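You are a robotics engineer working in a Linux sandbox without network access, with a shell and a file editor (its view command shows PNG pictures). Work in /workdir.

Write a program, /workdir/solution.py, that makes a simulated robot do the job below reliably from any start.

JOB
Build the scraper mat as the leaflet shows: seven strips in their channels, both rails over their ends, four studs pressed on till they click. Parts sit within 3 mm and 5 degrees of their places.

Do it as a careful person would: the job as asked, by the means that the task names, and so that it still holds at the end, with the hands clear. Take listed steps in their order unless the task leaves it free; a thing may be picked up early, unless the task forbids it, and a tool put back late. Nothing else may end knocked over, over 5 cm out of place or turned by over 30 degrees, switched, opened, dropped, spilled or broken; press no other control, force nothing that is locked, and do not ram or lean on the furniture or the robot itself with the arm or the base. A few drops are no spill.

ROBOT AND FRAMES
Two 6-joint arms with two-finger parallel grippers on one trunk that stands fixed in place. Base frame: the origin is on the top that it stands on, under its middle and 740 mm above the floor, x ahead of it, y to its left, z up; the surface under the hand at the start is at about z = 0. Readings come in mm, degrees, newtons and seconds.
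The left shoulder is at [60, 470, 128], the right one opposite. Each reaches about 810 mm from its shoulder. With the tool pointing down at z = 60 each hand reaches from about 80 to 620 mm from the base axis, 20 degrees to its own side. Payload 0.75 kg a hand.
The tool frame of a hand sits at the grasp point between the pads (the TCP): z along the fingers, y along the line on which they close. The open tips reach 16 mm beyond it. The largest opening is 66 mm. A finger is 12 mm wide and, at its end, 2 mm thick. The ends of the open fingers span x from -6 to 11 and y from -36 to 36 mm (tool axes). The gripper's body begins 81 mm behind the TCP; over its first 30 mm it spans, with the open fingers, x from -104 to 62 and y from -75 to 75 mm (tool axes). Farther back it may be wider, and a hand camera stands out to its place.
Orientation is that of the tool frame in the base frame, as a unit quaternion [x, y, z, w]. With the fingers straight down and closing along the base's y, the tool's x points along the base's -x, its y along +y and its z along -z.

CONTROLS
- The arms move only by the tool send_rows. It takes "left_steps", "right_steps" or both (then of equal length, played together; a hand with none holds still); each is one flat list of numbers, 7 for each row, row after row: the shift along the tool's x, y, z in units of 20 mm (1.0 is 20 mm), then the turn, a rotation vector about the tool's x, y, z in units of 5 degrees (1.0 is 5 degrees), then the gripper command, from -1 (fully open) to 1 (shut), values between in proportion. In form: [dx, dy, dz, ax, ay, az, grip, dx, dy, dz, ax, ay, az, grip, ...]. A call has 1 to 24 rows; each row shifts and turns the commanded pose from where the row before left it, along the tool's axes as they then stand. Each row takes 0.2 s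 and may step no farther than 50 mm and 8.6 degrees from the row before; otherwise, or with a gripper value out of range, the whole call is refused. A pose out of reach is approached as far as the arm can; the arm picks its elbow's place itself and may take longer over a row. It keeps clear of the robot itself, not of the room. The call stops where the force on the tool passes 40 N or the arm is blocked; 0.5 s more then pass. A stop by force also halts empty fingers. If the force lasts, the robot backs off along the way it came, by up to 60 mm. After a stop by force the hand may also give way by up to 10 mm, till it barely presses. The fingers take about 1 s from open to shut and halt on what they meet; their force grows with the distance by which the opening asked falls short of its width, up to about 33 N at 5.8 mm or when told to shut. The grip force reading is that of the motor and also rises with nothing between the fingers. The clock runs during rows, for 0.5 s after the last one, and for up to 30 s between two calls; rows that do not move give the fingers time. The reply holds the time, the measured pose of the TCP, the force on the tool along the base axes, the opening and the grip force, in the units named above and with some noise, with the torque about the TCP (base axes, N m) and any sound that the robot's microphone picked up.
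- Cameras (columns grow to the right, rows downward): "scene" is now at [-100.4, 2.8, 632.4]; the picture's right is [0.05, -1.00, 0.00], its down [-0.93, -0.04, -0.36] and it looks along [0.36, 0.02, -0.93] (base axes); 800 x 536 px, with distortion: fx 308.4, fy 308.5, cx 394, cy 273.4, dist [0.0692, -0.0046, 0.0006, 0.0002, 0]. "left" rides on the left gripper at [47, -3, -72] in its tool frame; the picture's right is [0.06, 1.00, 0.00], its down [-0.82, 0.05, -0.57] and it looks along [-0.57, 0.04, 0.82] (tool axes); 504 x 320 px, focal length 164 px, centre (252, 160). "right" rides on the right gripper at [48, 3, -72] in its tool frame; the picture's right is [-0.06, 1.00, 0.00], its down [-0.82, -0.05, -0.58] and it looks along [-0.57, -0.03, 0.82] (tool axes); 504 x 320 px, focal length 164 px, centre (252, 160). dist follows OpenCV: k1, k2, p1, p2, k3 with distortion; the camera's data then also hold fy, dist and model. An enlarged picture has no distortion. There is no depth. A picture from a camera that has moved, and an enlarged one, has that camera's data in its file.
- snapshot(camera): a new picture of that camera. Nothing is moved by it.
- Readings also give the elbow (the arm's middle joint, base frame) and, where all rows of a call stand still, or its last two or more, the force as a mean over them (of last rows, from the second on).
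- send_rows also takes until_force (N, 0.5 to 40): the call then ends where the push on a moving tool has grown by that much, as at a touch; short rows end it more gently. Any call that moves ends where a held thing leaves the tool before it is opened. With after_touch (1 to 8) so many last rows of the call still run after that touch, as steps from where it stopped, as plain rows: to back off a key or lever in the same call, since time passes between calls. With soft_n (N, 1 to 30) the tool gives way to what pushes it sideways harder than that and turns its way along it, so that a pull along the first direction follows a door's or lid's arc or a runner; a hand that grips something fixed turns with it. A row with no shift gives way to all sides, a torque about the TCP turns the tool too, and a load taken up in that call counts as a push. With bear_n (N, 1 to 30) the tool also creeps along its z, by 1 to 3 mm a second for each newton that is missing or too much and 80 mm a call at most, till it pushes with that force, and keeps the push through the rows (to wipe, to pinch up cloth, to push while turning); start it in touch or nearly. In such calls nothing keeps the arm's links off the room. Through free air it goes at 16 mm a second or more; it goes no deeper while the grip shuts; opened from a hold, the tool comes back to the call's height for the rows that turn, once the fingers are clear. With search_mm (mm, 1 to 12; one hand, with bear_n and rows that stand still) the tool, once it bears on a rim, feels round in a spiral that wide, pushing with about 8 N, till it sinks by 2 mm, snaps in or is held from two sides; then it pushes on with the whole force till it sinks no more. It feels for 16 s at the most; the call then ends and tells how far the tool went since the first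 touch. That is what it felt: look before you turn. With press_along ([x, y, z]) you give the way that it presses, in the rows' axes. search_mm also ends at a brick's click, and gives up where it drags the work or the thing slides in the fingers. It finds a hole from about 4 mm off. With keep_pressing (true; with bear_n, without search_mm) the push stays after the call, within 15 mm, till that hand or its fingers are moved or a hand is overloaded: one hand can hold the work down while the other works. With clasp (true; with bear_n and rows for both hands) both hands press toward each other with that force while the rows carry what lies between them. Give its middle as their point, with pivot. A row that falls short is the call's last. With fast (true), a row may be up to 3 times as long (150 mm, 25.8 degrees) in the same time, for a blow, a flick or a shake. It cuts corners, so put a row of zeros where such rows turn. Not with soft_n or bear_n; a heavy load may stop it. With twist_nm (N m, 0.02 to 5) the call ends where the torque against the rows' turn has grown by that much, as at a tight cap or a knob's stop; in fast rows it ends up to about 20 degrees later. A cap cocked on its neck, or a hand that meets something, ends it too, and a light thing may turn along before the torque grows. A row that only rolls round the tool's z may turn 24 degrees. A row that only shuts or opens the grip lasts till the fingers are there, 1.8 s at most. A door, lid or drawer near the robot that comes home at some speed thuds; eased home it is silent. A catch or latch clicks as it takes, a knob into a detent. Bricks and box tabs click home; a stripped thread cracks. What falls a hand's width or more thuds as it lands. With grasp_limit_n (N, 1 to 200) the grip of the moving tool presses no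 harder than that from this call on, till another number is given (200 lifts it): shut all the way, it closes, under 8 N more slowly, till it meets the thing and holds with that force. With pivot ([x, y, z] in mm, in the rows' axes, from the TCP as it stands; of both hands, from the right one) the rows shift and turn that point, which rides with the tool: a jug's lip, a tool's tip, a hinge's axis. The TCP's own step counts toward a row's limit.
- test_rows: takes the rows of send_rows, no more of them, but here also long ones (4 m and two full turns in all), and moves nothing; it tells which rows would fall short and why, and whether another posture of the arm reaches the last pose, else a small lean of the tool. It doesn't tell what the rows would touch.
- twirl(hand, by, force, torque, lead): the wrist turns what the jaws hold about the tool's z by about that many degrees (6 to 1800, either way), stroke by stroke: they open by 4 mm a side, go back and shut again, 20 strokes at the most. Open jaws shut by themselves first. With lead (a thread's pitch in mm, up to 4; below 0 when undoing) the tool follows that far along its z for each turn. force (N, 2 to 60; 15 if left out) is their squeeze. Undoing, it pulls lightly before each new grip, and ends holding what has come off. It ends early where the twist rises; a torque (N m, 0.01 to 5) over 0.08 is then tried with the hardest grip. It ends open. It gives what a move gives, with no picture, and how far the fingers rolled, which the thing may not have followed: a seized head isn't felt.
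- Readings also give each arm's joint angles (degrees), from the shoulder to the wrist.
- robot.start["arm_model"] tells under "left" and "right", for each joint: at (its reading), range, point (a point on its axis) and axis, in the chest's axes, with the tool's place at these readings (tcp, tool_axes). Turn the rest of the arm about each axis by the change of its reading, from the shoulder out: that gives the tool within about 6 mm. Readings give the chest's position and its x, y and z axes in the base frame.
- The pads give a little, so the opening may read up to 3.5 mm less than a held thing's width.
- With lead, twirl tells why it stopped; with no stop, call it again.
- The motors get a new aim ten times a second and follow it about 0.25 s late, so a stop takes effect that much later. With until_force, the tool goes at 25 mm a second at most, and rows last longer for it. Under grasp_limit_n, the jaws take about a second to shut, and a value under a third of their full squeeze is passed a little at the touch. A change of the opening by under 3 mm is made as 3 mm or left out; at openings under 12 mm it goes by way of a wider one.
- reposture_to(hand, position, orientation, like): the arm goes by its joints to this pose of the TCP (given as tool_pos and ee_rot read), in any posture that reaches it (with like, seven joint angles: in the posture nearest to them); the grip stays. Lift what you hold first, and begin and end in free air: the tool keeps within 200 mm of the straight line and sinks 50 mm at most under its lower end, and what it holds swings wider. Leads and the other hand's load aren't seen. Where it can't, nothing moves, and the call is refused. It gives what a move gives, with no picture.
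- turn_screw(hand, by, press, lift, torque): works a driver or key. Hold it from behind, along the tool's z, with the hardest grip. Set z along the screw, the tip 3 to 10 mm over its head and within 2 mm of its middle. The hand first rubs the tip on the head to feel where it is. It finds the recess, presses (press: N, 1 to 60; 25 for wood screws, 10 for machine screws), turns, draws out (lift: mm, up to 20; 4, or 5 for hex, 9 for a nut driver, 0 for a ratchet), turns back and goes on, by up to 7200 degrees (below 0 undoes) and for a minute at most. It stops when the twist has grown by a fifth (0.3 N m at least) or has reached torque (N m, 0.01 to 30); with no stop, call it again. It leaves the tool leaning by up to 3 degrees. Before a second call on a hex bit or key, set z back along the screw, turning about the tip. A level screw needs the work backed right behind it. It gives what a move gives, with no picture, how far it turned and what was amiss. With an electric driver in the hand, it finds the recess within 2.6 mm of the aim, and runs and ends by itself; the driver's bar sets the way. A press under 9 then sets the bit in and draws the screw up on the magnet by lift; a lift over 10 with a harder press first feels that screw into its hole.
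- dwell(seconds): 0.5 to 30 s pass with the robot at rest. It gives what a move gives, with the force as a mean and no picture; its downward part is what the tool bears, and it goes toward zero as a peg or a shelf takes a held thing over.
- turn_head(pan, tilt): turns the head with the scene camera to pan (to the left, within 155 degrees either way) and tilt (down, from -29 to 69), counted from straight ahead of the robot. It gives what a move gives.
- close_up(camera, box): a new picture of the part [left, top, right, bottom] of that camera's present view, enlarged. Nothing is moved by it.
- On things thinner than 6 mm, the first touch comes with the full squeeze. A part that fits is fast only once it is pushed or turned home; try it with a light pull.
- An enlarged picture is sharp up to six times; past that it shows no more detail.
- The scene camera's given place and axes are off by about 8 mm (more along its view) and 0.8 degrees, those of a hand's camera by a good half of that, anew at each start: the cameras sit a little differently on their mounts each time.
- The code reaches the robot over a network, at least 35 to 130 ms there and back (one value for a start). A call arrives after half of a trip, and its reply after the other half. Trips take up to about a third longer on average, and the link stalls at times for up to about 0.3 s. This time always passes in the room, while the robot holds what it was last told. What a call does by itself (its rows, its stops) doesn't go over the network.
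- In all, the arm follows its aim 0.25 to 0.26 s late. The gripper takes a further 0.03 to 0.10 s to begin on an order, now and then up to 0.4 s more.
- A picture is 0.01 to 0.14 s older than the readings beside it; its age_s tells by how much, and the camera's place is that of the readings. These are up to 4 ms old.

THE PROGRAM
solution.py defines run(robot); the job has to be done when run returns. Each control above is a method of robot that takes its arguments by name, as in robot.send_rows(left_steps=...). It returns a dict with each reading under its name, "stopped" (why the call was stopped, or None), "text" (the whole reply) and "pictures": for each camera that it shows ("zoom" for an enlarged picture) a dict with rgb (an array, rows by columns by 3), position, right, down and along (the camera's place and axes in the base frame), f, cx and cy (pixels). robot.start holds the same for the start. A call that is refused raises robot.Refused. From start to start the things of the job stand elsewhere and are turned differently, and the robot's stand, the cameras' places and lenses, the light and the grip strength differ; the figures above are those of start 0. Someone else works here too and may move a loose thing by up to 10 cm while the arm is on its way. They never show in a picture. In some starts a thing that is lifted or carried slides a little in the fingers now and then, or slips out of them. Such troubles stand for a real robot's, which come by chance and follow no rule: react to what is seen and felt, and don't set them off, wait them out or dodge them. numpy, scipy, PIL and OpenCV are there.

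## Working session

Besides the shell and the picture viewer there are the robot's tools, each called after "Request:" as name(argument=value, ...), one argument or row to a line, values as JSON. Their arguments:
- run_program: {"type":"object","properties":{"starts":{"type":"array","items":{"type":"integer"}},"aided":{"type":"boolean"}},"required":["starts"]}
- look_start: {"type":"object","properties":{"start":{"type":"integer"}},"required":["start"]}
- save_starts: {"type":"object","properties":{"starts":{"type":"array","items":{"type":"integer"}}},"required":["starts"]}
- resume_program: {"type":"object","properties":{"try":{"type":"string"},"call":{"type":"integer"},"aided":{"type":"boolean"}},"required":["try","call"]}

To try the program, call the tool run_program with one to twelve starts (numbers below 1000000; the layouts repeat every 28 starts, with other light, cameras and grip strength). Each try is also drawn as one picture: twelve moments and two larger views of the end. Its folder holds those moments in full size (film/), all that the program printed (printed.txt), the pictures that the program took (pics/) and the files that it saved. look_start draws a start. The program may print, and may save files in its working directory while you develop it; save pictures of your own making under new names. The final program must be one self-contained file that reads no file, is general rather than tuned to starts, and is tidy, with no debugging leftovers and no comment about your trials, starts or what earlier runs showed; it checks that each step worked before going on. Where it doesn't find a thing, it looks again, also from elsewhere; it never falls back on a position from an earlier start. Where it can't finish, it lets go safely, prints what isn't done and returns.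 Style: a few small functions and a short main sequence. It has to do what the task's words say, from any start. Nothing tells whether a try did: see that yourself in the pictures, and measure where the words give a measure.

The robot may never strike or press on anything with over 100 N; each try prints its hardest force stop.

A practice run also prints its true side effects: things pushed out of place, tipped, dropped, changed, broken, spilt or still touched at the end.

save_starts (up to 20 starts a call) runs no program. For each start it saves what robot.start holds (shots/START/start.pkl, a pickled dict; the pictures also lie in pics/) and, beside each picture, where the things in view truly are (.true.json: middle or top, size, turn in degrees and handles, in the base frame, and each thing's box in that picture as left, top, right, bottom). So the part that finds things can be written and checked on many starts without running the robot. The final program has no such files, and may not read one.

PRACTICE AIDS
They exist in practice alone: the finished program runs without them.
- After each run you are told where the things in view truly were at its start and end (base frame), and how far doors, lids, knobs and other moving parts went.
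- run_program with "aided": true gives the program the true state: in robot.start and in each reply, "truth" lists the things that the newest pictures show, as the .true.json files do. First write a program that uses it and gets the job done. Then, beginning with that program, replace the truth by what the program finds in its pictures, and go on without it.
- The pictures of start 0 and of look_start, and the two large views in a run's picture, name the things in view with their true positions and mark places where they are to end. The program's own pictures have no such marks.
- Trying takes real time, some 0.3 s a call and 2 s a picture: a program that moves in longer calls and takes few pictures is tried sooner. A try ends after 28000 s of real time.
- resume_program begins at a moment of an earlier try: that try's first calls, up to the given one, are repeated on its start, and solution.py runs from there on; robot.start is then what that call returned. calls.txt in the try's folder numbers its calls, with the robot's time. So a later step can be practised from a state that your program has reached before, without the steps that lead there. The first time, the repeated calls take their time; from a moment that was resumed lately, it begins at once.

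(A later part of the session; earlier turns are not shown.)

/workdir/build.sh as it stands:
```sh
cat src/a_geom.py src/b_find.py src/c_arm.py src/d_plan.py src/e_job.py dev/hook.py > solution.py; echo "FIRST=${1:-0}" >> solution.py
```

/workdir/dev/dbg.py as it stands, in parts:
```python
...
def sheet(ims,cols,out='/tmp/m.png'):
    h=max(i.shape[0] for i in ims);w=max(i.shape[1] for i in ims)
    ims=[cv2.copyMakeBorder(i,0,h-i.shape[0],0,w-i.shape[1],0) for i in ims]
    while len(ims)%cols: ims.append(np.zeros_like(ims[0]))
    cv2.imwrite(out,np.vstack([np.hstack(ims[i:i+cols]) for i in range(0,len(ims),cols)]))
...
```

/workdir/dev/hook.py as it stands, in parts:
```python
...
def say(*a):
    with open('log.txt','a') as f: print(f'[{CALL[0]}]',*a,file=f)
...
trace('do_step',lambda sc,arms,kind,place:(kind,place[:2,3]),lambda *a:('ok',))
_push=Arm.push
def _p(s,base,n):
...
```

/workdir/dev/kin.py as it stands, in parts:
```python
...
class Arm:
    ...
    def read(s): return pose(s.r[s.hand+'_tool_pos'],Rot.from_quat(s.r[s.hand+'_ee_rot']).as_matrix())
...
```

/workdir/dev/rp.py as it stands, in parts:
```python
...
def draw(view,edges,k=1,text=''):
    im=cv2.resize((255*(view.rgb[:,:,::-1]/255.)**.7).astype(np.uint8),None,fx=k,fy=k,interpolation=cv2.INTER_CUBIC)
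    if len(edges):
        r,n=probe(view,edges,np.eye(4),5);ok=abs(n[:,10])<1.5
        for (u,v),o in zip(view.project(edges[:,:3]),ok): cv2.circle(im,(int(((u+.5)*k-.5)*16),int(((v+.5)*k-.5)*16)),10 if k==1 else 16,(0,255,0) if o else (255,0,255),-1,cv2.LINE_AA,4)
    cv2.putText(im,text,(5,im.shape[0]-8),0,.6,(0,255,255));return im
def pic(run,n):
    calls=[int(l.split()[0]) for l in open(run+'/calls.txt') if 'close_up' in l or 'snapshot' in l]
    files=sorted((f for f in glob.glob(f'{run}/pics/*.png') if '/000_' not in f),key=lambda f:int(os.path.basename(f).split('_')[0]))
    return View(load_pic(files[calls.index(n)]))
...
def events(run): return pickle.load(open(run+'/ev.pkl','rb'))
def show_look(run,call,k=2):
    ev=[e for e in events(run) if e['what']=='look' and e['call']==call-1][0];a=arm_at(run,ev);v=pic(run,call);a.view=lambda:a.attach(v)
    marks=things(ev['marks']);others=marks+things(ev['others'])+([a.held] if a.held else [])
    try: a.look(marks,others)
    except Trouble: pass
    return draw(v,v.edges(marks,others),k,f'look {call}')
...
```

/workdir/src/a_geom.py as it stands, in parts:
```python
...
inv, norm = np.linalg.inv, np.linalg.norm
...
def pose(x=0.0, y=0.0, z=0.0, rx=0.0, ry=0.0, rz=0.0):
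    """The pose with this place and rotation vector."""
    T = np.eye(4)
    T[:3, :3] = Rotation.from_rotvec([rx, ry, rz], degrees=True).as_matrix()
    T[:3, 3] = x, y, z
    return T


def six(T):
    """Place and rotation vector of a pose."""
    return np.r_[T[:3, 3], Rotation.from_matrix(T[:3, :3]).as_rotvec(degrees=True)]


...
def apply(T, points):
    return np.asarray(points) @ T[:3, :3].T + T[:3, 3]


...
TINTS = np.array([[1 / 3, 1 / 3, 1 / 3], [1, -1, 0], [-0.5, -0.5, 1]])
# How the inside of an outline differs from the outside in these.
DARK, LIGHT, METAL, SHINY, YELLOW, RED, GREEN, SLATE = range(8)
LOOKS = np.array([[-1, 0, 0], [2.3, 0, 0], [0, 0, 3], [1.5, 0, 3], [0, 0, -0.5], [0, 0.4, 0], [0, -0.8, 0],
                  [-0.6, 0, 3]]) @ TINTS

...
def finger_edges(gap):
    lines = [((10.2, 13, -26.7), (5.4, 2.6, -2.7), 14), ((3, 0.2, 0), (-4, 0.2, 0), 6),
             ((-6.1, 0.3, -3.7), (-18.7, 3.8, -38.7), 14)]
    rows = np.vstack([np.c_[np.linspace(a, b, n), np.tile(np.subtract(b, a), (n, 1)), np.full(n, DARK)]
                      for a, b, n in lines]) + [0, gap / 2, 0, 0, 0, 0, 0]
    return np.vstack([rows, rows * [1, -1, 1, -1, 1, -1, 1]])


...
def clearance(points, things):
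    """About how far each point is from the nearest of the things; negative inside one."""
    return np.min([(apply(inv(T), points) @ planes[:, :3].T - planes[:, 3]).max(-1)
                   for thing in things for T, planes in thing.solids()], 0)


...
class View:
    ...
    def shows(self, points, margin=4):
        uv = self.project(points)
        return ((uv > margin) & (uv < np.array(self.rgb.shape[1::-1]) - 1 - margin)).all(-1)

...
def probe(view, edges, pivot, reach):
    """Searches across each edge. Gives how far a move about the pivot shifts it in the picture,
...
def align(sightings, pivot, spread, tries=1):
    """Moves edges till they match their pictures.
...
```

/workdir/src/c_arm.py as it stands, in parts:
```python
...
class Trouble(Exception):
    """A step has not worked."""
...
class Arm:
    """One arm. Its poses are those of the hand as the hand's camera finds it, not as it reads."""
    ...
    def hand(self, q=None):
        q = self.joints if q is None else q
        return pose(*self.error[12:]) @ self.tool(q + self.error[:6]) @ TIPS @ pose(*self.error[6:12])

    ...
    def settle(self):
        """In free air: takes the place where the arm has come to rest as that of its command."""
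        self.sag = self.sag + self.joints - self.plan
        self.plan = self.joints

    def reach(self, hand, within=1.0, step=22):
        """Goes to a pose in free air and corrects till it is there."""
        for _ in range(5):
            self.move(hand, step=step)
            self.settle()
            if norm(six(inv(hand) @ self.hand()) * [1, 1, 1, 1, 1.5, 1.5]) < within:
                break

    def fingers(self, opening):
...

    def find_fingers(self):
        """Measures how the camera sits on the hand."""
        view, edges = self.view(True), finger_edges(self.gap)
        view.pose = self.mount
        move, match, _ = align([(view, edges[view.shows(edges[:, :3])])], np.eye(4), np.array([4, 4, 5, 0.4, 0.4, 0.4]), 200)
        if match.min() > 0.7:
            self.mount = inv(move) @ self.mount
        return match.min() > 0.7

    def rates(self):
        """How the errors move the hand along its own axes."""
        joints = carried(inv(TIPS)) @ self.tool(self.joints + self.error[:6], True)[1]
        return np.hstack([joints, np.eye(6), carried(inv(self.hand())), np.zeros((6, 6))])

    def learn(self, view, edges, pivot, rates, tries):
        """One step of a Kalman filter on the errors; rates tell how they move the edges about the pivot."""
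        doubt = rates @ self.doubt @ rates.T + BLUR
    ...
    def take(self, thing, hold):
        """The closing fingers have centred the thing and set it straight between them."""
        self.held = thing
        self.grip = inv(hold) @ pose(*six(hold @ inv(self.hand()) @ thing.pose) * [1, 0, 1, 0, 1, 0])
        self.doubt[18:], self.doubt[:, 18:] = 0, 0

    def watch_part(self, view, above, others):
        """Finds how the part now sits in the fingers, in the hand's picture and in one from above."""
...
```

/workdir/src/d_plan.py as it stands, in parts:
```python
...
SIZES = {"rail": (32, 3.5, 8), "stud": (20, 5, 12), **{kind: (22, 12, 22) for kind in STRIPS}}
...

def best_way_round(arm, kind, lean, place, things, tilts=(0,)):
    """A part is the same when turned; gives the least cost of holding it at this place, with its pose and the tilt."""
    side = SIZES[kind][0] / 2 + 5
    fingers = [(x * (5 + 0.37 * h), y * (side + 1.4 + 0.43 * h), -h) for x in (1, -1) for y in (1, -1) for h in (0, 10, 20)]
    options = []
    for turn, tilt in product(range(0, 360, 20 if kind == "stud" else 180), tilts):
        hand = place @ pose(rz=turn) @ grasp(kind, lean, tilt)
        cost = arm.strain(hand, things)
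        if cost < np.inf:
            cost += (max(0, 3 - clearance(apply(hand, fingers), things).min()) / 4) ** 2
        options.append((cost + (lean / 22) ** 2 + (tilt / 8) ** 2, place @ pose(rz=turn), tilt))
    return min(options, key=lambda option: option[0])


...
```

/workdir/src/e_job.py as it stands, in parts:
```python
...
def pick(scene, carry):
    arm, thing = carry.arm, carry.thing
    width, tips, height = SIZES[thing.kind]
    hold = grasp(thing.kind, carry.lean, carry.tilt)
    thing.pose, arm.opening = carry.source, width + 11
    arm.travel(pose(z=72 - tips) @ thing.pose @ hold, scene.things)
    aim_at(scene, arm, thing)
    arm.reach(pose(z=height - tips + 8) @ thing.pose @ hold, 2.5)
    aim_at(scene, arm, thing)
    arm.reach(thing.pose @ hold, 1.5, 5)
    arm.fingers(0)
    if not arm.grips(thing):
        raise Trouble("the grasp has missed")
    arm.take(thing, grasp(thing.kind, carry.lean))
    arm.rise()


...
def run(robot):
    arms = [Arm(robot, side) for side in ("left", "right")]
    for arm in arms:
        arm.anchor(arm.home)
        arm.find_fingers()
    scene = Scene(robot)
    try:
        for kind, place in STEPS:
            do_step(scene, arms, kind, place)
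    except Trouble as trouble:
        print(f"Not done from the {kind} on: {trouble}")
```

View /tmp/m.png

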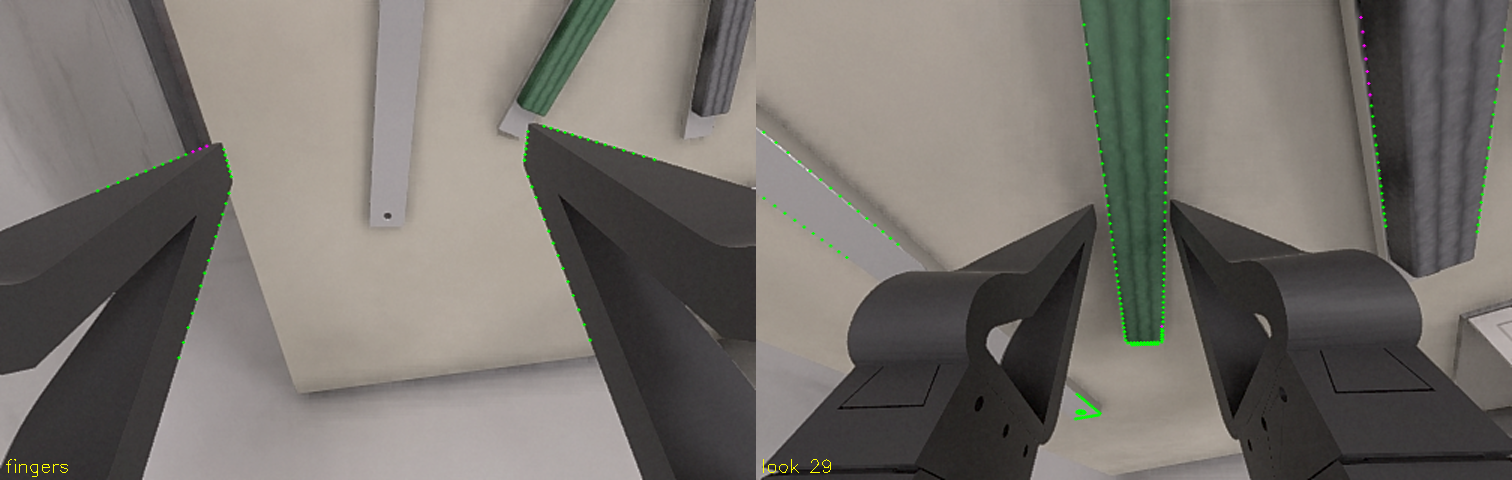

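```bash
cd /workdir && cat > /tmp/a.py <<'E'
exec(open('/workdir/dev/rp.py').read())
ims=[]
for run in sorted(glob.glob('runs/014_*')+glob.glob('runs/015_*')):
  for side,call in(('left',2),('right',4)):
    evs=[e for e in events(run) if e.get('side')==side]
    if not evs: continue
    v=pic(run,call);v.pose=evs[0]['mount'];e=finger_edges(66);e=e[v.shows(e[:,:3])]
    r,n=probe(v,e,np.eye(4),5);ok=abs(n[:,10])<1.5
    mv,m,f=align([(v,e)],np.eye(4),np.array([4,4,5,.4,.4,.4]),200)
    print(run[5:],side,'%.2f'%ok.mean(),m,six(mv),v.pose[:3,3])
    if ok.mean()<.85: ims.append(draw(v,e,1,run[5:]+side))
sheet(ims,3)
E
python3 /tmp/a.py
```

```text
014_start1 left 1.00 [1. 1.] [-0.07  0.06  0.18 -0.05  0.    0.05] [ 43.19  -8.8  -90.02]
014_start1 right 0.99 [0.97 0.99] [-0.05 -0.01  0.15 -0.08  0.03 -0.04] [ 42.87   1.93 -88.48]
014_start18 left 0.84 [0.74 0.91] [ 0.06 -0.   -0.13  0.04 -0.    0.02] [ 43.26  -0.86 -90.3 ]
014_start18 right 1.00 [1. 1.] [ 0.07  0.   -0.14 -0.03  0.01 -0.02] [ 44.58   6.67 -87.77]
014_start22 left 0.97 [0.94 0.98] [-0.05 -0.01  0.11  0.1   0.04  0.02] [ 43.49  -0.69 -83.78]
014_start22 right 0.91 [1.   0.89] [-0.04 -0.05  0.07 -0.    0.02 -0.07] [ 42.21   4.61 -84.88]
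015_start100 right 1.00 [0.99 0.98] [-0.03 -0.    0.13  0.    0.09  0.  ] [ 42.24   2.66 -87.04]
015_start101 left 0.90 [0.84 0.95] [ 0.06  0.08 -0.07 -0.07 -0.03  0.1 ] [ 44.42  -6.45 -81.83]
015_start101 right 1.00 [1. 1.] [ 0.04  0.07 -0.09 -0.08 -0.04  0.07] [ 51.25   1.9  -85.69]
015_start102 right 1.00 [1. 1.] [-0.04 -0.    0.04 -0.03 -0.07 -0.02] [ 44.91   4.37 -91.57]
015_start103 left 0.96 [0.92 0.98] [0.   0.   0.   0.04 0.   0.02] [ 39.49  -6.93 -89.75]
015_start103 right 0.99 [0.98 0.99] [ 0.02  0.   -0.03 -0.    0.02  0.01] [ 45.15   5.21 -81.75]
015_start104 right 1.00 [1. 1.] [-0.11  0.02  0.17 -0.04 -0.09  0.03] [ 47.82   3.54 -87.4 ]
015_start105 right 1.00 [1. 1.] [-0.08 -0.07  0.11 -0.05 -0.05 -0.15] [ 45.23   4.97 -85.25]
015_start106 right 0.82 [1.   0.78] [ 0.09 -0.07 -0.23 -0.01 -0.01 -0.1 ] [ 45.12   3.75 -77.51]
015_start107 left 1.00 [1. 1.] [-0.09 -0.04  0.18  0.06 -0.02 -0.05] [ 49.07  -2.69 -88.24]
015_start107 right 0.00 [0.83 0.66] [ 7.03 -0.36 -1.65 -0.14  0.    0.29] [ 43.46   3.24 -87.88]
```

View /tmp/m.png

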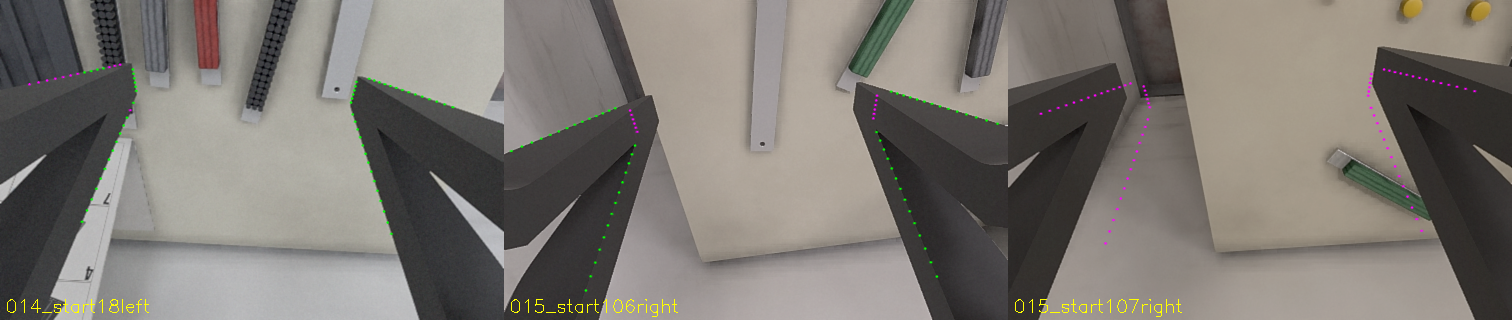

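```bash
cd /workdir && python3 - <<'E'
def sub(f,a,b):
    s=open(f).read(); assert s.count(a)==1,(f,a,s.count(a)); open(f,'w').write(s.replace(a,b))
A,B,C,D,J='src/a_geom.py','src/b_find.py','src/c_arm.py','src/d_plan.py','src/e_job.py'
sub(A,"DARK, LIGHT, METAL, SHINY, YELLOW, RED, GREEN, SLATE = range(8)","DARK, LIGHT, METAL, SHINY, YELLOW, RED, GREEN, SLATE, BLACK = range(9)")
sub(A,"                  [-0.6, 0, 3]]) @ TINTS","                  [-0.6, 0, 3], [-0.2, 0, 0]]) @ TINTS")
sub(A,"np.tile(np.subtract(b, a), (n, 1)), np.full(n, DARK)]","np.tile(np.subtract(b, a), (n, 1)), np.full(n, BLACK)]")
s=open(C).read()
a=s.index('    def find_fingers(self):');b=s.index('    def rates(self):')
s=s[:a]+'''    def find_fingers(self):
        """Measures how the camera sits on the hand, from pictures of the fingers at several openings."""
        sightings = []
        for opening in (66, 38, 14):
            self.fingers(opening)
            view, edges = self.view(True), finger_edges(self.gap)
            view.pose = self.mount
            sightings.append((view, edges[view.shows(edges[:, :3])]))
        for _ in range(2):
            move, match, _ = align(sightings, np.eye(4), np.array([5, 5, 5, 0.4, 0.4, 0.4]), 300)
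            self.mount = inv(move) @ self.mount
            for view, _ in sightings:
                view.pose = self.mount
        return match.min() > 0.6

'''+s[b:]
open(C,'w').write(s)
sub(C,'''            self.move(hand, step=step)
            self.settle()
            if norm''','''            self.move(hand, step=step)
            if self.readings[self.side + "_force"][2] > 16 and self.hand()[2, 3] > hand[2, 3] + 3:
                raise Trouble("something is in the way")
            self.settle()
            if norm''')
sub(C,"        self.doubt[18:], self.doubt[:, 18:] = 0, 0\n","        self.doubt[18:], self.doubt[:, 18:] = 0, 0\n        self.doubt[18:, 18:] = 0.3 ** 2 * np.eye(6)\n")
sub(D,'''    side = SIZES[kind][0] / 2 + 5
    fingers = [(x * (5 + 0.37 * h), y * (side + 1.4 + 0.43 * h), -h) for x in (1, -1) for y in (1, -1) for h in (0, 10, 20)]
''','')
sub(D,"cost += (max(0, 3 - clearance(apply(hand, fingers), things).min()) / 4) ** 2","cost += (max(0, 3 - finger_room(hand, SIZES[kind][0] + 10, things)) / 4) ** 2")
sub(D,'''def best_way_round(''','''def finger_room(hand, opening, things):
    backs = [(x * (5 + 0.37 * h), y * (opening / 2 + 1.4 + 0.43 * h), -h) for x, y, h in product((1, -1), (1, -1), (0, 10, 20))]
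    return clearance(apply(hand, backs), things).min()


def best_way_round(''')
sub(J,'''    thing.pose, arm.opening = carry.source, width + 11
''','''    thing.pose = carry.source
    room = finger_room(thing.pose @ hold, width + 11, [other for other in scene.things if other is not thing])
    arm.opening = width + 11 + np.clip(room - 4, 0, 10)
''')
sub(J,"        arm.find_fingers()\n","        if not arm.find_fingers(): say('FINGERS FAILED')\n")
H='dev/hook.py'
s=open(H).read()
s=s.replace("_push=Arm.push","""_ff=Arm.find_fingers
def _f(s):
    m=s.mount;r=_ff(s);say('FINGERS',s.side,r,six(m@inv(s.mount)));return r
Arm.find_fingers=_f
_push=Arm.push""")
open(H,'w').write(s)
E
sed -i 's/return match.min() > 0.6$/return match.min() > 0.6/' src/c_arm.py
sh build.sh 0 && python3 -c "import solution" && python3 -m pyflakes solution.py 2>/dev/null | head; cat > dev/sum.sh <<'E'
#!/bin/sh
# summary of runs: sh dev/sum.sh 016
for d in runs/$1_*; do echo "== $d $(grep -c 'DO_STEP -> ok' $d/log.txt) steps"; grep -E "FINGERS|TROUBLE|SEATED .* False|COAX|STOPPED|REFUSED|CLICK|heard: [^s]" $d/log.txt | grep -v "PUSH 0" | cut -c1-130; done
E
```

```text
(no output)
```

Request:
run_program(
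  starts=[105,106,107,108,109,110],
)

```text
start 105: the program ran to its end; ended at 175 s after 147 calls; force stops 0; side effects: none; picture: runs/016_start105/film.png
truly, at the start (base frame, mm): grey felt strip middle [528.0, -216.0, 11.0], turned 91.0 degrees; black brush strip middle [206.0, 258.0, 11.0], turned 92.0 degrees; red felt strip middle [363.0, 363.0, 11.0], turned -92.0 degrees; green felt strip middle [340.0, -260.0, 11.0], turned -90.0 degrees; red felt strip middle [350.0, -170.0, 11.0], turned -92.0 degrees; black brush strip middle [372.0, 426.0, 11.0], turned -91.0 degrees; grey felt strip middle [353.0, 307.0, 11.0], turned -92.0 degrees; locking rail middle [295.0, 530.0, 4.0], turned -17.0 degrees; locking rail middle [300.0, -470.0, 4.0], turned 132.0 degrees; yellow press stud middle [328.0, -214.0, 6.0], turned -82.0 degrees; yellow press stud middle [132.0, -32.0, 6.0], turned -155.0 degrees; yellow press stud middle [102.0, -170.0, 6.0], turned -156.0 degrees; yellow press stud middle [471.0, -321.0, 6.0], turned -112.0 degrees; rubber mat bed middle [345.0, 50.0, 14.0], turned -90.0 degrees; leaflet middle [598.0, 33.0, 133.0], turned -86.0 degrees
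truly, at the end (base frame, mm): grey felt strip middle [528.0, -216.0, 11.0], turned 91.0 degrees; black brush strip middle [206.0, 258.0, 11.0], turned 92.0 degrees; red felt strip middle [360.0, 352.0, 12.0], turned 93.0 degrees; green felt strip middle [344.0, 53.0, 16.0], turned 90.0 degrees; red felt strip middle [345.0, 89.0, 16.0], turned 90.0 degrees; black brush strip middle [372.0, 426.0, 11.0], turned -91.0 degrees; grey felt strip middle [353.0, 306.0, 11.0], turned -92.0 degrees; locking rail middle [295.0, 530.0, 4.0], turned -17.0 degrees; locking rail middle [300.0, -470.0, 4.0], turned 132.0 degrees; yellow press stud middle [328.0, -214.0, 6.0], turned -82.0 degrees; yellow press stud middle [132.0, -32.0, 6.0], turned -155.0 degrees; yellow press stud middle [102.0, -170.0, 6.0], turned -156.0 degrees; yellow press stud middle [471.0, -321.0, 6.0], turned -112.0 degrees
red: stopped in row 6 (left hand): the held thing left the tool; the commanded pose is now the measured one; trying again
Not done from the red on: it isn't to be found

start 106: the program ran to its end; ended at 666 s after 605 calls; force stops 0; side effects: none; picture: runs/016_start106/film.png
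truly, at the start (base frame, mm): grey felt strip middle [350.0, -197.0, 11.0], turned -88.0 degrees; black brush strip middle [305.0, 231.0, 11.0], turned -92.0 degrees; red felt strip middle [417.0, 380.0, 11.0], turned -94.0 degrees; green felt strip middle [337.0, -298.0, 11.0], turned -119.0 degrees; red felt strip middle [283.0, -135.0, 11.0], turned -91.0 degrees; black brush strip middle [416.0, 452.0, 11.0], turned -99.0 degrees; grey felt strip middle [458.0, 321.0, 11.0], turned 89.0 degrees; locking rail middle [439.0, 609.0, 4.0], turned -177.0 degrees; locking rail middle [365.0, -440.0, 4.0], turned -10.0 degrees; yellow press stud middle [146.0, 82.0, 6.0], turned -53.0 degrees; yellow press stud middle [142.0, -34.0, 6.0], turned -178.0 degrees; yellow press stud middle [593.0, -215.0, 6.0], turned 69.0 degrees; yellow press stud middle [98.0, -94.0, 6.0], turned -125.0 degrees; rubber mat bed middle [345.0, 50.0, 14.0], turned -90.0 degrees; leaflet middle [616.0, 52.0, 133.0], turned -88.0 degrees
truly, at the end (base frame, mm): grey felt strip middle [345.0, -56.0, 16.0], turned -90.0 degrees; black brush strip middle [344.0, -20.0, 16.0], turned -90.0 degrees; red felt strip middle [345.0, 88.0, 16.0], turned -90.0 degrees; green felt strip middle [346.0, 52.0, 16.0], turned 90.0 degrees; red felt strip middle [346.0, 16.0, 16.0], turned 90.0 degrees; black brush strip middle [345.0, 124.0, 16.0], turned -90.0 degrees; grey felt strip middle [345.0, 160.0, 16.0], turned 90.0 degrees; locking rail middle [453.0, 51.0, 16.0], turned 90.0 degrees; locking rail middle [237.0, 53.0, 16.0], turned 90.0 degrees; yellow press stud middle [453.0, 190.0, 26.0], turned -33.0 degrees; yellow press stud middle [237.0, 190.0, 26.0], turned -168.0 degrees;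 yellow press stud middle [237.0, -86.0, 26.0], turned -107.0 degrees; yellow press stud middle [453.0, -86.0, 26.0], turned -171.0 degrees
rail: stopped in row 14 (left hand): the held thing left the tool; the commanded pose is now the measured one; trying again

start 107: the program ran to its end; ended at 919 s after 804 calls; force stops 0; side effects: none; picture: runs/016_start107/film.png
truly, at the start (base frame, mm): grey felt strip middle [340.0, -155.0, 11.0], turned -90.0 degrees; black brush strip middle [236.0, 306.0, 11.0], turned -94.0 degrees; red felt strip middle [328.0, 397.0, 11.0], turned 92.0 degrees; green felt strip middle [609.0, -272.0, 11.0], turned -36.0 degrees; red felt strip middle [382.0, -96.0, 11.0], turned -83.0 degrees; black brush strip middle [408.0, 467.0, 11.0], turned -78.0 degrees; grey felt strip middle [340.0, 355.0, 11.0], turned -90.0 degrees; locking rail middle [409.0, 626.0, 4.0], turned 32.0 degrees; locking rail middle [108.0, -169.0, 4.0], turned -92.0 degrees; yellow press stud middle [187.0, -26.0, 6.0], turned 30.0 degrees; yellow press stud middle [361.0, -223.0, 6.0], turned 129.0 degrees; yellow press stud middle [329.0, -381.0, 6.0], turned 159.0 degrees; yellow press stud middle [353.0, -296.0, 6.0], turned 65.0 degrees; rubber mat bed middle [345.0, 100.0, 14.0], turned -90.0 degrees; leaflet middle [602.0, 163.0, 133.0], turned -88.0 degrees
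truly, at the end (base frame, mm): 
stud: the hand's camera doesn't show what it should; trying again
stud: the hand's camera doesn't show what it should; trying again
stud: the hand's camera doesn't show what it should; trying again
stud: the hand's camera doesn't show what it should; trying again
stud: the hand's camera doesn't show what it should; trying again
stud: the hand's camera doesn't show what it should; trying again
stud: the hand's camera doesn't show what it should; trying again
Not done from the stud on: it doesn't go into its place

start 108: the program ran to its end; ended at 701 s after 614 calls; force stops 0; side effects: none; picture: runs/016_start108/film.png
truly, at the start (base frame, mm): grey felt strip middle [344.0, -143.0, 11.0], turned -92.0 degrees; black brush strip middle [316.0, 291.0, 11.0], turned -89.0 degrees; red felt strip middle [472.0, 477.0, 11.0], turned -89.0 degrees; green felt strip middle [353.0, -223.0, 11.0], turned -91.0 degrees; red felt strip middle [351.0, -90.0, 11.0], turned -89.0 degrees; black brush strip middle [399.0, 622.0, 11.0], turned -82.0 degrees; grey felt strip middle [254.0, 345.0, 11.0], turned 89.0 degrees; locking rail middle [360.0, 525.0, 4.0], turned 0.0 degrees; locking rail middle [213.0, -305.0, 4.0], turned -175.0 degrees; yellow press stud middle [171.0, -209.0, 6.0], turned 100.0 degrees; yellow press stud middle [152.0, 60.0, 6.0], turned -149.0 degrees; yellow press stud middle [100.0, -71.0, 6.0], turned -132.0 degrees; yellow press stud middle [106.0, -145.0, 6.0], turned -156.0 degrees; rubber mat bed middle [345.0, 100.0, 14.0], turned -90.0 degrees; leaflet middle [618.0, 174.0, 133.0], turned -93.0 degrees
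truly, at the end (base frame, mm): grey felt strip middle [344.0, -7.0, 16.0], turned -90.0 degrees; black brush strip middle [345.0, 30.0, 16.0], turned -90.0 degrees; red felt strip middle [345.0, 137.0, 16.0], turned -90.0 degrees; green felt strip middle [345.0, 101.0, 16.0], turned 90.0 degrees; red felt strip middle [345.0, 65.0, 16.0], turned 90.0 degrees; black brush strip middle [345.0, 174.0, 16.0], turned -90.0 degrees; grey felt strip middle [345.0, 210.0, 16.0], turned 90.0 degrees; locking rail middle [452.0, 101.0, 16.0], turned -90.0 degrees; locking rail middle [237.0, 101.0, 16.0], turned -90.0 degrees; yellow press stud middle [237.0, -37.0, 26.0], turned 98.0 degrees; yellow press stud middle [453.0, 239.0, 26.0], turned -127.0 degrees; yellow press stud middle [237.0, 239.0, 26.0], turned -132.0 degrees; yellow press stud middle [453.0, -37.0, 26.0], turned -158.0 degrees
rail: the hand's camera doesn't show what it should; trying again

start 109: the program ran to its end; ended at 656 s after 561 calls; force stops 2, the hardest at 40 N; side effects: none; picture: runs/016_start109/film.png
truly, at the start (base frame, mm): grey felt strip middle [330.0, -240.0, 11.0], turned -90.0 degrees; black brush strip middle [307.0, 188.0, 11.0], turned -88.0 degrees; red felt strip middle [246.0, 302.0, 11.0], turned 89.0 degrees; green felt strip middle [350.0, -324.0, 11.0], turned 87.0 degrees; red felt strip middle [341.0, -190.0, 11.0], turned -93.0 degrees; black brush strip middle [443.0, 374.0, 11.0], turned -92.0 degrees; grey felt strip middle [328.0, 249.0, 11.0], turned -94.0 degrees; locking rail middle [313.0, 477.0, 4.0], turned -15.0 degrees; locking rail middle [483.0, -413.0, 4.0], turned -8.0 degrees; yellow press stud middle [182.0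, -320.0, 6.0], turned 115.0 degrees; yellow press stud middle [503.0, -136.0, 6.0], turned 92.0 degrees; yellow press stud middle [555.0, -270.0, 6.0], turned -93.0 degrees; yellow press stud middle [620.0, -289.0, 6.0], turned -135.0 degrees
truly, at the end (base frame, mm): grey felt strip middle [345.0, -110.0, 16.0], turned -90.0 degrees; black brush strip middle [344.0, -75.0, 16.0], turned 90.0 degrees; red felt strip middle [345.0, 34.0, 16.0], turned 90.0 degrees; green felt strip middle [345.0, -2.0, 16.0], turned 90.0 degrees; red felt strip middle [345.0, -38.0, 16.0], turned -90.0 degrees; black brush strip middle [344.0, 70.0, 16.0], turned -90.0 degrees; grey felt strip middle [345.0, 106.0, 16.0], turned -90.0 degrees; locking rail middle [237.0, -3.0, 16.0], turned -90.0 degrees; locking rail middle [453.0, -2.0, 16.0], turned 90.0 degrees; yellow press stud middle [453.0, 136.0, 26.0], turned 170.0 degrees; yellow press stud middle [453.0, -140.0, 26.0], turned 31.0 degrees; yellow press stud middle [237.0, 136.0, 26.0], turned -24.0 degrees; yellow press stud middle [237.0, -140.0, 26.0], turned 44.0 degrees

start 110: the program ran to its end; ended at 688 s after 614 calls; force stops 0; side effects: none; picture: runs/016_start110/film.png
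truly, at the start (base frame, mm): grey felt strip middle [343.0, -258.0, 11.0], turned -85.0 degrees; black brush strip middle [326.0, 191.0, 11.0], turned -85.0 degrees; red felt strip middle [278.0, 543.0, 11.0], turned -70.0 degrees; green felt strip middle [395.0, -314.0, 11.0], turned -92.0 degrees; red felt strip middle [364.0, -192.0, 11.0], turned -96.0 degrees; black brush strip middle [278.0, 372.0, 11.0], turned -87.0 degrees; grey felt strip middle [305.0, 256.0, 11.0], turned -86.0 degrees; locking rail middle [378.0, 436.0, 4.0], turned 0.0 degrees; locking rail middle [396.0, -511.0, 4.0], turned -180.0 degrees; yellow press stud middle [101.0, -184.0, 6.0], turned -176.0 degrees; yellow press stud middle [292.0, -402.0, 6.0], turned 58.0 degrees; yellow press stud middle [445.0, -363.0, 6.0], turned 154.0 degrees; yellow press stud middle [131.0, -286.0, 6.0], turned -138.0 degrees; rubber mat bed middle [345.0, 0.0, 14.0], turned -90.0 degrees; leaflet middle [610.0, 78.0, 133.0], turned -86.0 degrees
truly, at the end (base frame, mm): grey felt strip middle [344.0, -108.0, 16.0], turned -90.0 degrees; black brush strip middle [345.0, -71.0, 16.0], turned 90.0 degrees; red felt strip middle [345.0, 36.0, 16.0], turned -90.0 degrees; green felt strip middle [345.0, 0.0, 16.0], turned -90.0 degrees; red felt strip middle [345.0, -36.0, 16.0], turned -90.0 degrees; black brush strip middle [345.0, 72.0, 16.0], turned -90.0 degrees; grey felt strip middle [345.0, 108.0, 16.0], turned -90.0 degrees; locking rail middle [453.0, 0.0, 16.0], turned 90.0 degrees; locking rail middle [236.0, 1.0, 16.0], turned -90.0 degrees; yellow press stud middle [453.0, 138.0, 26.0], turned -136.0 degrees; yellow press stud middle [453.0, -138.0, 26.0], turned 96.0 degrees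; yellow press stud middle [237.0, 138.0, 26.0], turned -125.0 degrees; yellow press stud middle [237.0, -138.0, 26.0], turned -141.0 degrees
rail: the hand's camera doesn't show what it should; trying again
rail: the hand's camera doesn't show what it should; trying again
```

```bash
cd /workdir
sh dev/sum.sh 016
```

```text
== runs/016_start105 2 steps
[7] FINGERS left True [-3.6  0.1 -0.2 -0.3 -0.2  0.2]
[14] FINGERS right True [-1.8 -2.2 -2.8 -0.1 -0.3 -0.7]
[90] STOPPED stopped in row 6 (left hand): the held thing left the tool; the commanded pose is now the measured one
[147] TROUBLE in do_step it isn't to be found
== runs/016_start106 13 steps
[7] FINGERS left True [-6.4 -0.7  1.   0.3 -0.1  0.1]
[14] FINGERS right True [-9.8 -1.  10.5  0.1 -0.1 -0.3]
[83] SEATED green False
[306] STOPPED stopped in row 14 (left hand): the held thing left the tool; the commanded pose is now the measured one
[362] SEATED rail False
[364] COAX_RAIL [108.5   0.1  18.7   2.    2.  -90. ] [460.9 192.5  12. ]
[453] PUSH 22 [ 5.8 -4.1 23.3] [460.4 192.5  29.7] CLICK
[500] PUSH 16 [ 3.1 -4.1 25.6] [242.8 194.9  30.4] CLICK
[546] PUSH 19 [ 1.7  1.6 16.5] [461.4 -82.1  30.7] CLICK
[601] PUSH 22 [ 3.3  8.2 25.4] [238.7 -83.2  33.2] CLICK
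== runs/016_start107 11 steps
[7] FINGERS left True [-4.6 -0.2  1.1  0.3 -0.1 -0.4]
[14] FINGERS right True [ 8.9 -2.2 -7.9  0.1  0.1 -0.2]
[217] SEATED brush False
[447] PUSH 19 [ 2.2 -2.  19.2] [453.5 224.3  30.3] CLICK
[517] PUSH 22 [ 6.1 -7.1 25. ] [236.3 223.   29.5] CLICK
[554] TROUBLE in press the hand's camera doesn't show what it should
[597] TROUBLE in press the hand's camera doesn't show what it should
[640] TROUBLE in press the hand's camera doesn't show what it should
[681] TROUBLE in press the hand's camera doesn't show what it should
[717] TROUBLE in press the hand's camera doesn't show what it should
[760] TROUBLE in press the hand's camera doesn't show what it should
[801] TROUBLE in press the hand's camera doesn't show what it should
[804] TROUBLE in do_step it doesn't go into its place
== runs/016_start108 13 steps
[7] FINGERS left True [-1.  -1.2  1.7  0.  -0.1  0.2]
[14] FINGERS right True [-2.   3.4  1.  -0.3 -0.2  0.1]
[189] SEATED brush False
[338] SEATED rail False
[340] COAX_RAIL [110.2  -0.1  19.1  -2.1  -2.4 -89.4] [465.1 -19.2  12. ]
[375] TROUBLE in sight the hand's camera doesn't show what it should
[375] TROUBLE in thread_on the hand's camera doesn't show what it should
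[472] PUSH 25 [12.8 -7.8 23.4] [459.8 256.1  29.8] CLICK
[515] PUSH 16 [ 0.6 -2.6 18.5] [243.3 255.2  28.9] CLICK
[563] PUSH 22 [ 5.6  4.3 24.3] [467.7 -13.3  31.9] CLICK
[610] PUSH 22 [ 3.   5.6 20.2] [246.9 -21.7  29. ] CLICK
== runs/016_start109 13 steps
[7] FINGERS left True [-6.5 -1.2  4.9  0.1  0.  -0.4]
[14] FINGERS right True [-6.3 -1.8 -6.1  0.1 -0.5 -0.2]
[395] PUSH 31 [-1.8  1.5 22. ] [457.2 139.7  29.6] CLICK
[449] STOPPED stopped in row 3 (right hand): the force on the tool passed its limit at 40 N (the readings are from after the stop)
[465] STOPPED stopped in row 3 (right hand): the force on the tool passed its limit at 40 N (the readings are from after the stop)
[465] PUSH 28 [-2.5 -6.  -1.3] [239.6 145.7  33.2] CLICK
[511] PUSH 25 [12.1 12.9 30.2] [ 457.2 -138.6   28.9] CLICK
[557] PUSH 19 [ 3.4  3.2 21.1] [ 234.9 -137.    33.7] CLICK
== runs/016_start110 13 steps
[7] FINGERS left True [ 5.6  1.2 -4.3 -0.1 -0.2  0.4]
[14] FINGERS right True [-3.7 -2.5 -2.4 -0.  -0.4  0. ]
[90] SEATED red False
[347] TROUBLE in sight the hand's camera doesn't show what it should
[347] TROUBLE in thread_on the hand's camera doesn't show what it should
[373] TROUBLE in sight the hand's camera doesn't show what it should
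[373] TROUBLE in thread_on the hand's camera doesn't show what it should
[470] PUSH 31 [ 8.2 -6.8 26.9] [451.3 143.5  33.4] CLICK
[524] PUSH 22 [ 6.8 23.2 23.1] [230.5 146.6  32.7] CLICK
[568] PUSH 13 [ 9.5  7.8 21.2] [ 451.  -132.1   30.6] CLICK
[610] PUSH 19 [ 2.9  8.2 23.5] [ 235.1 -133.5   28.1] CLICK
```

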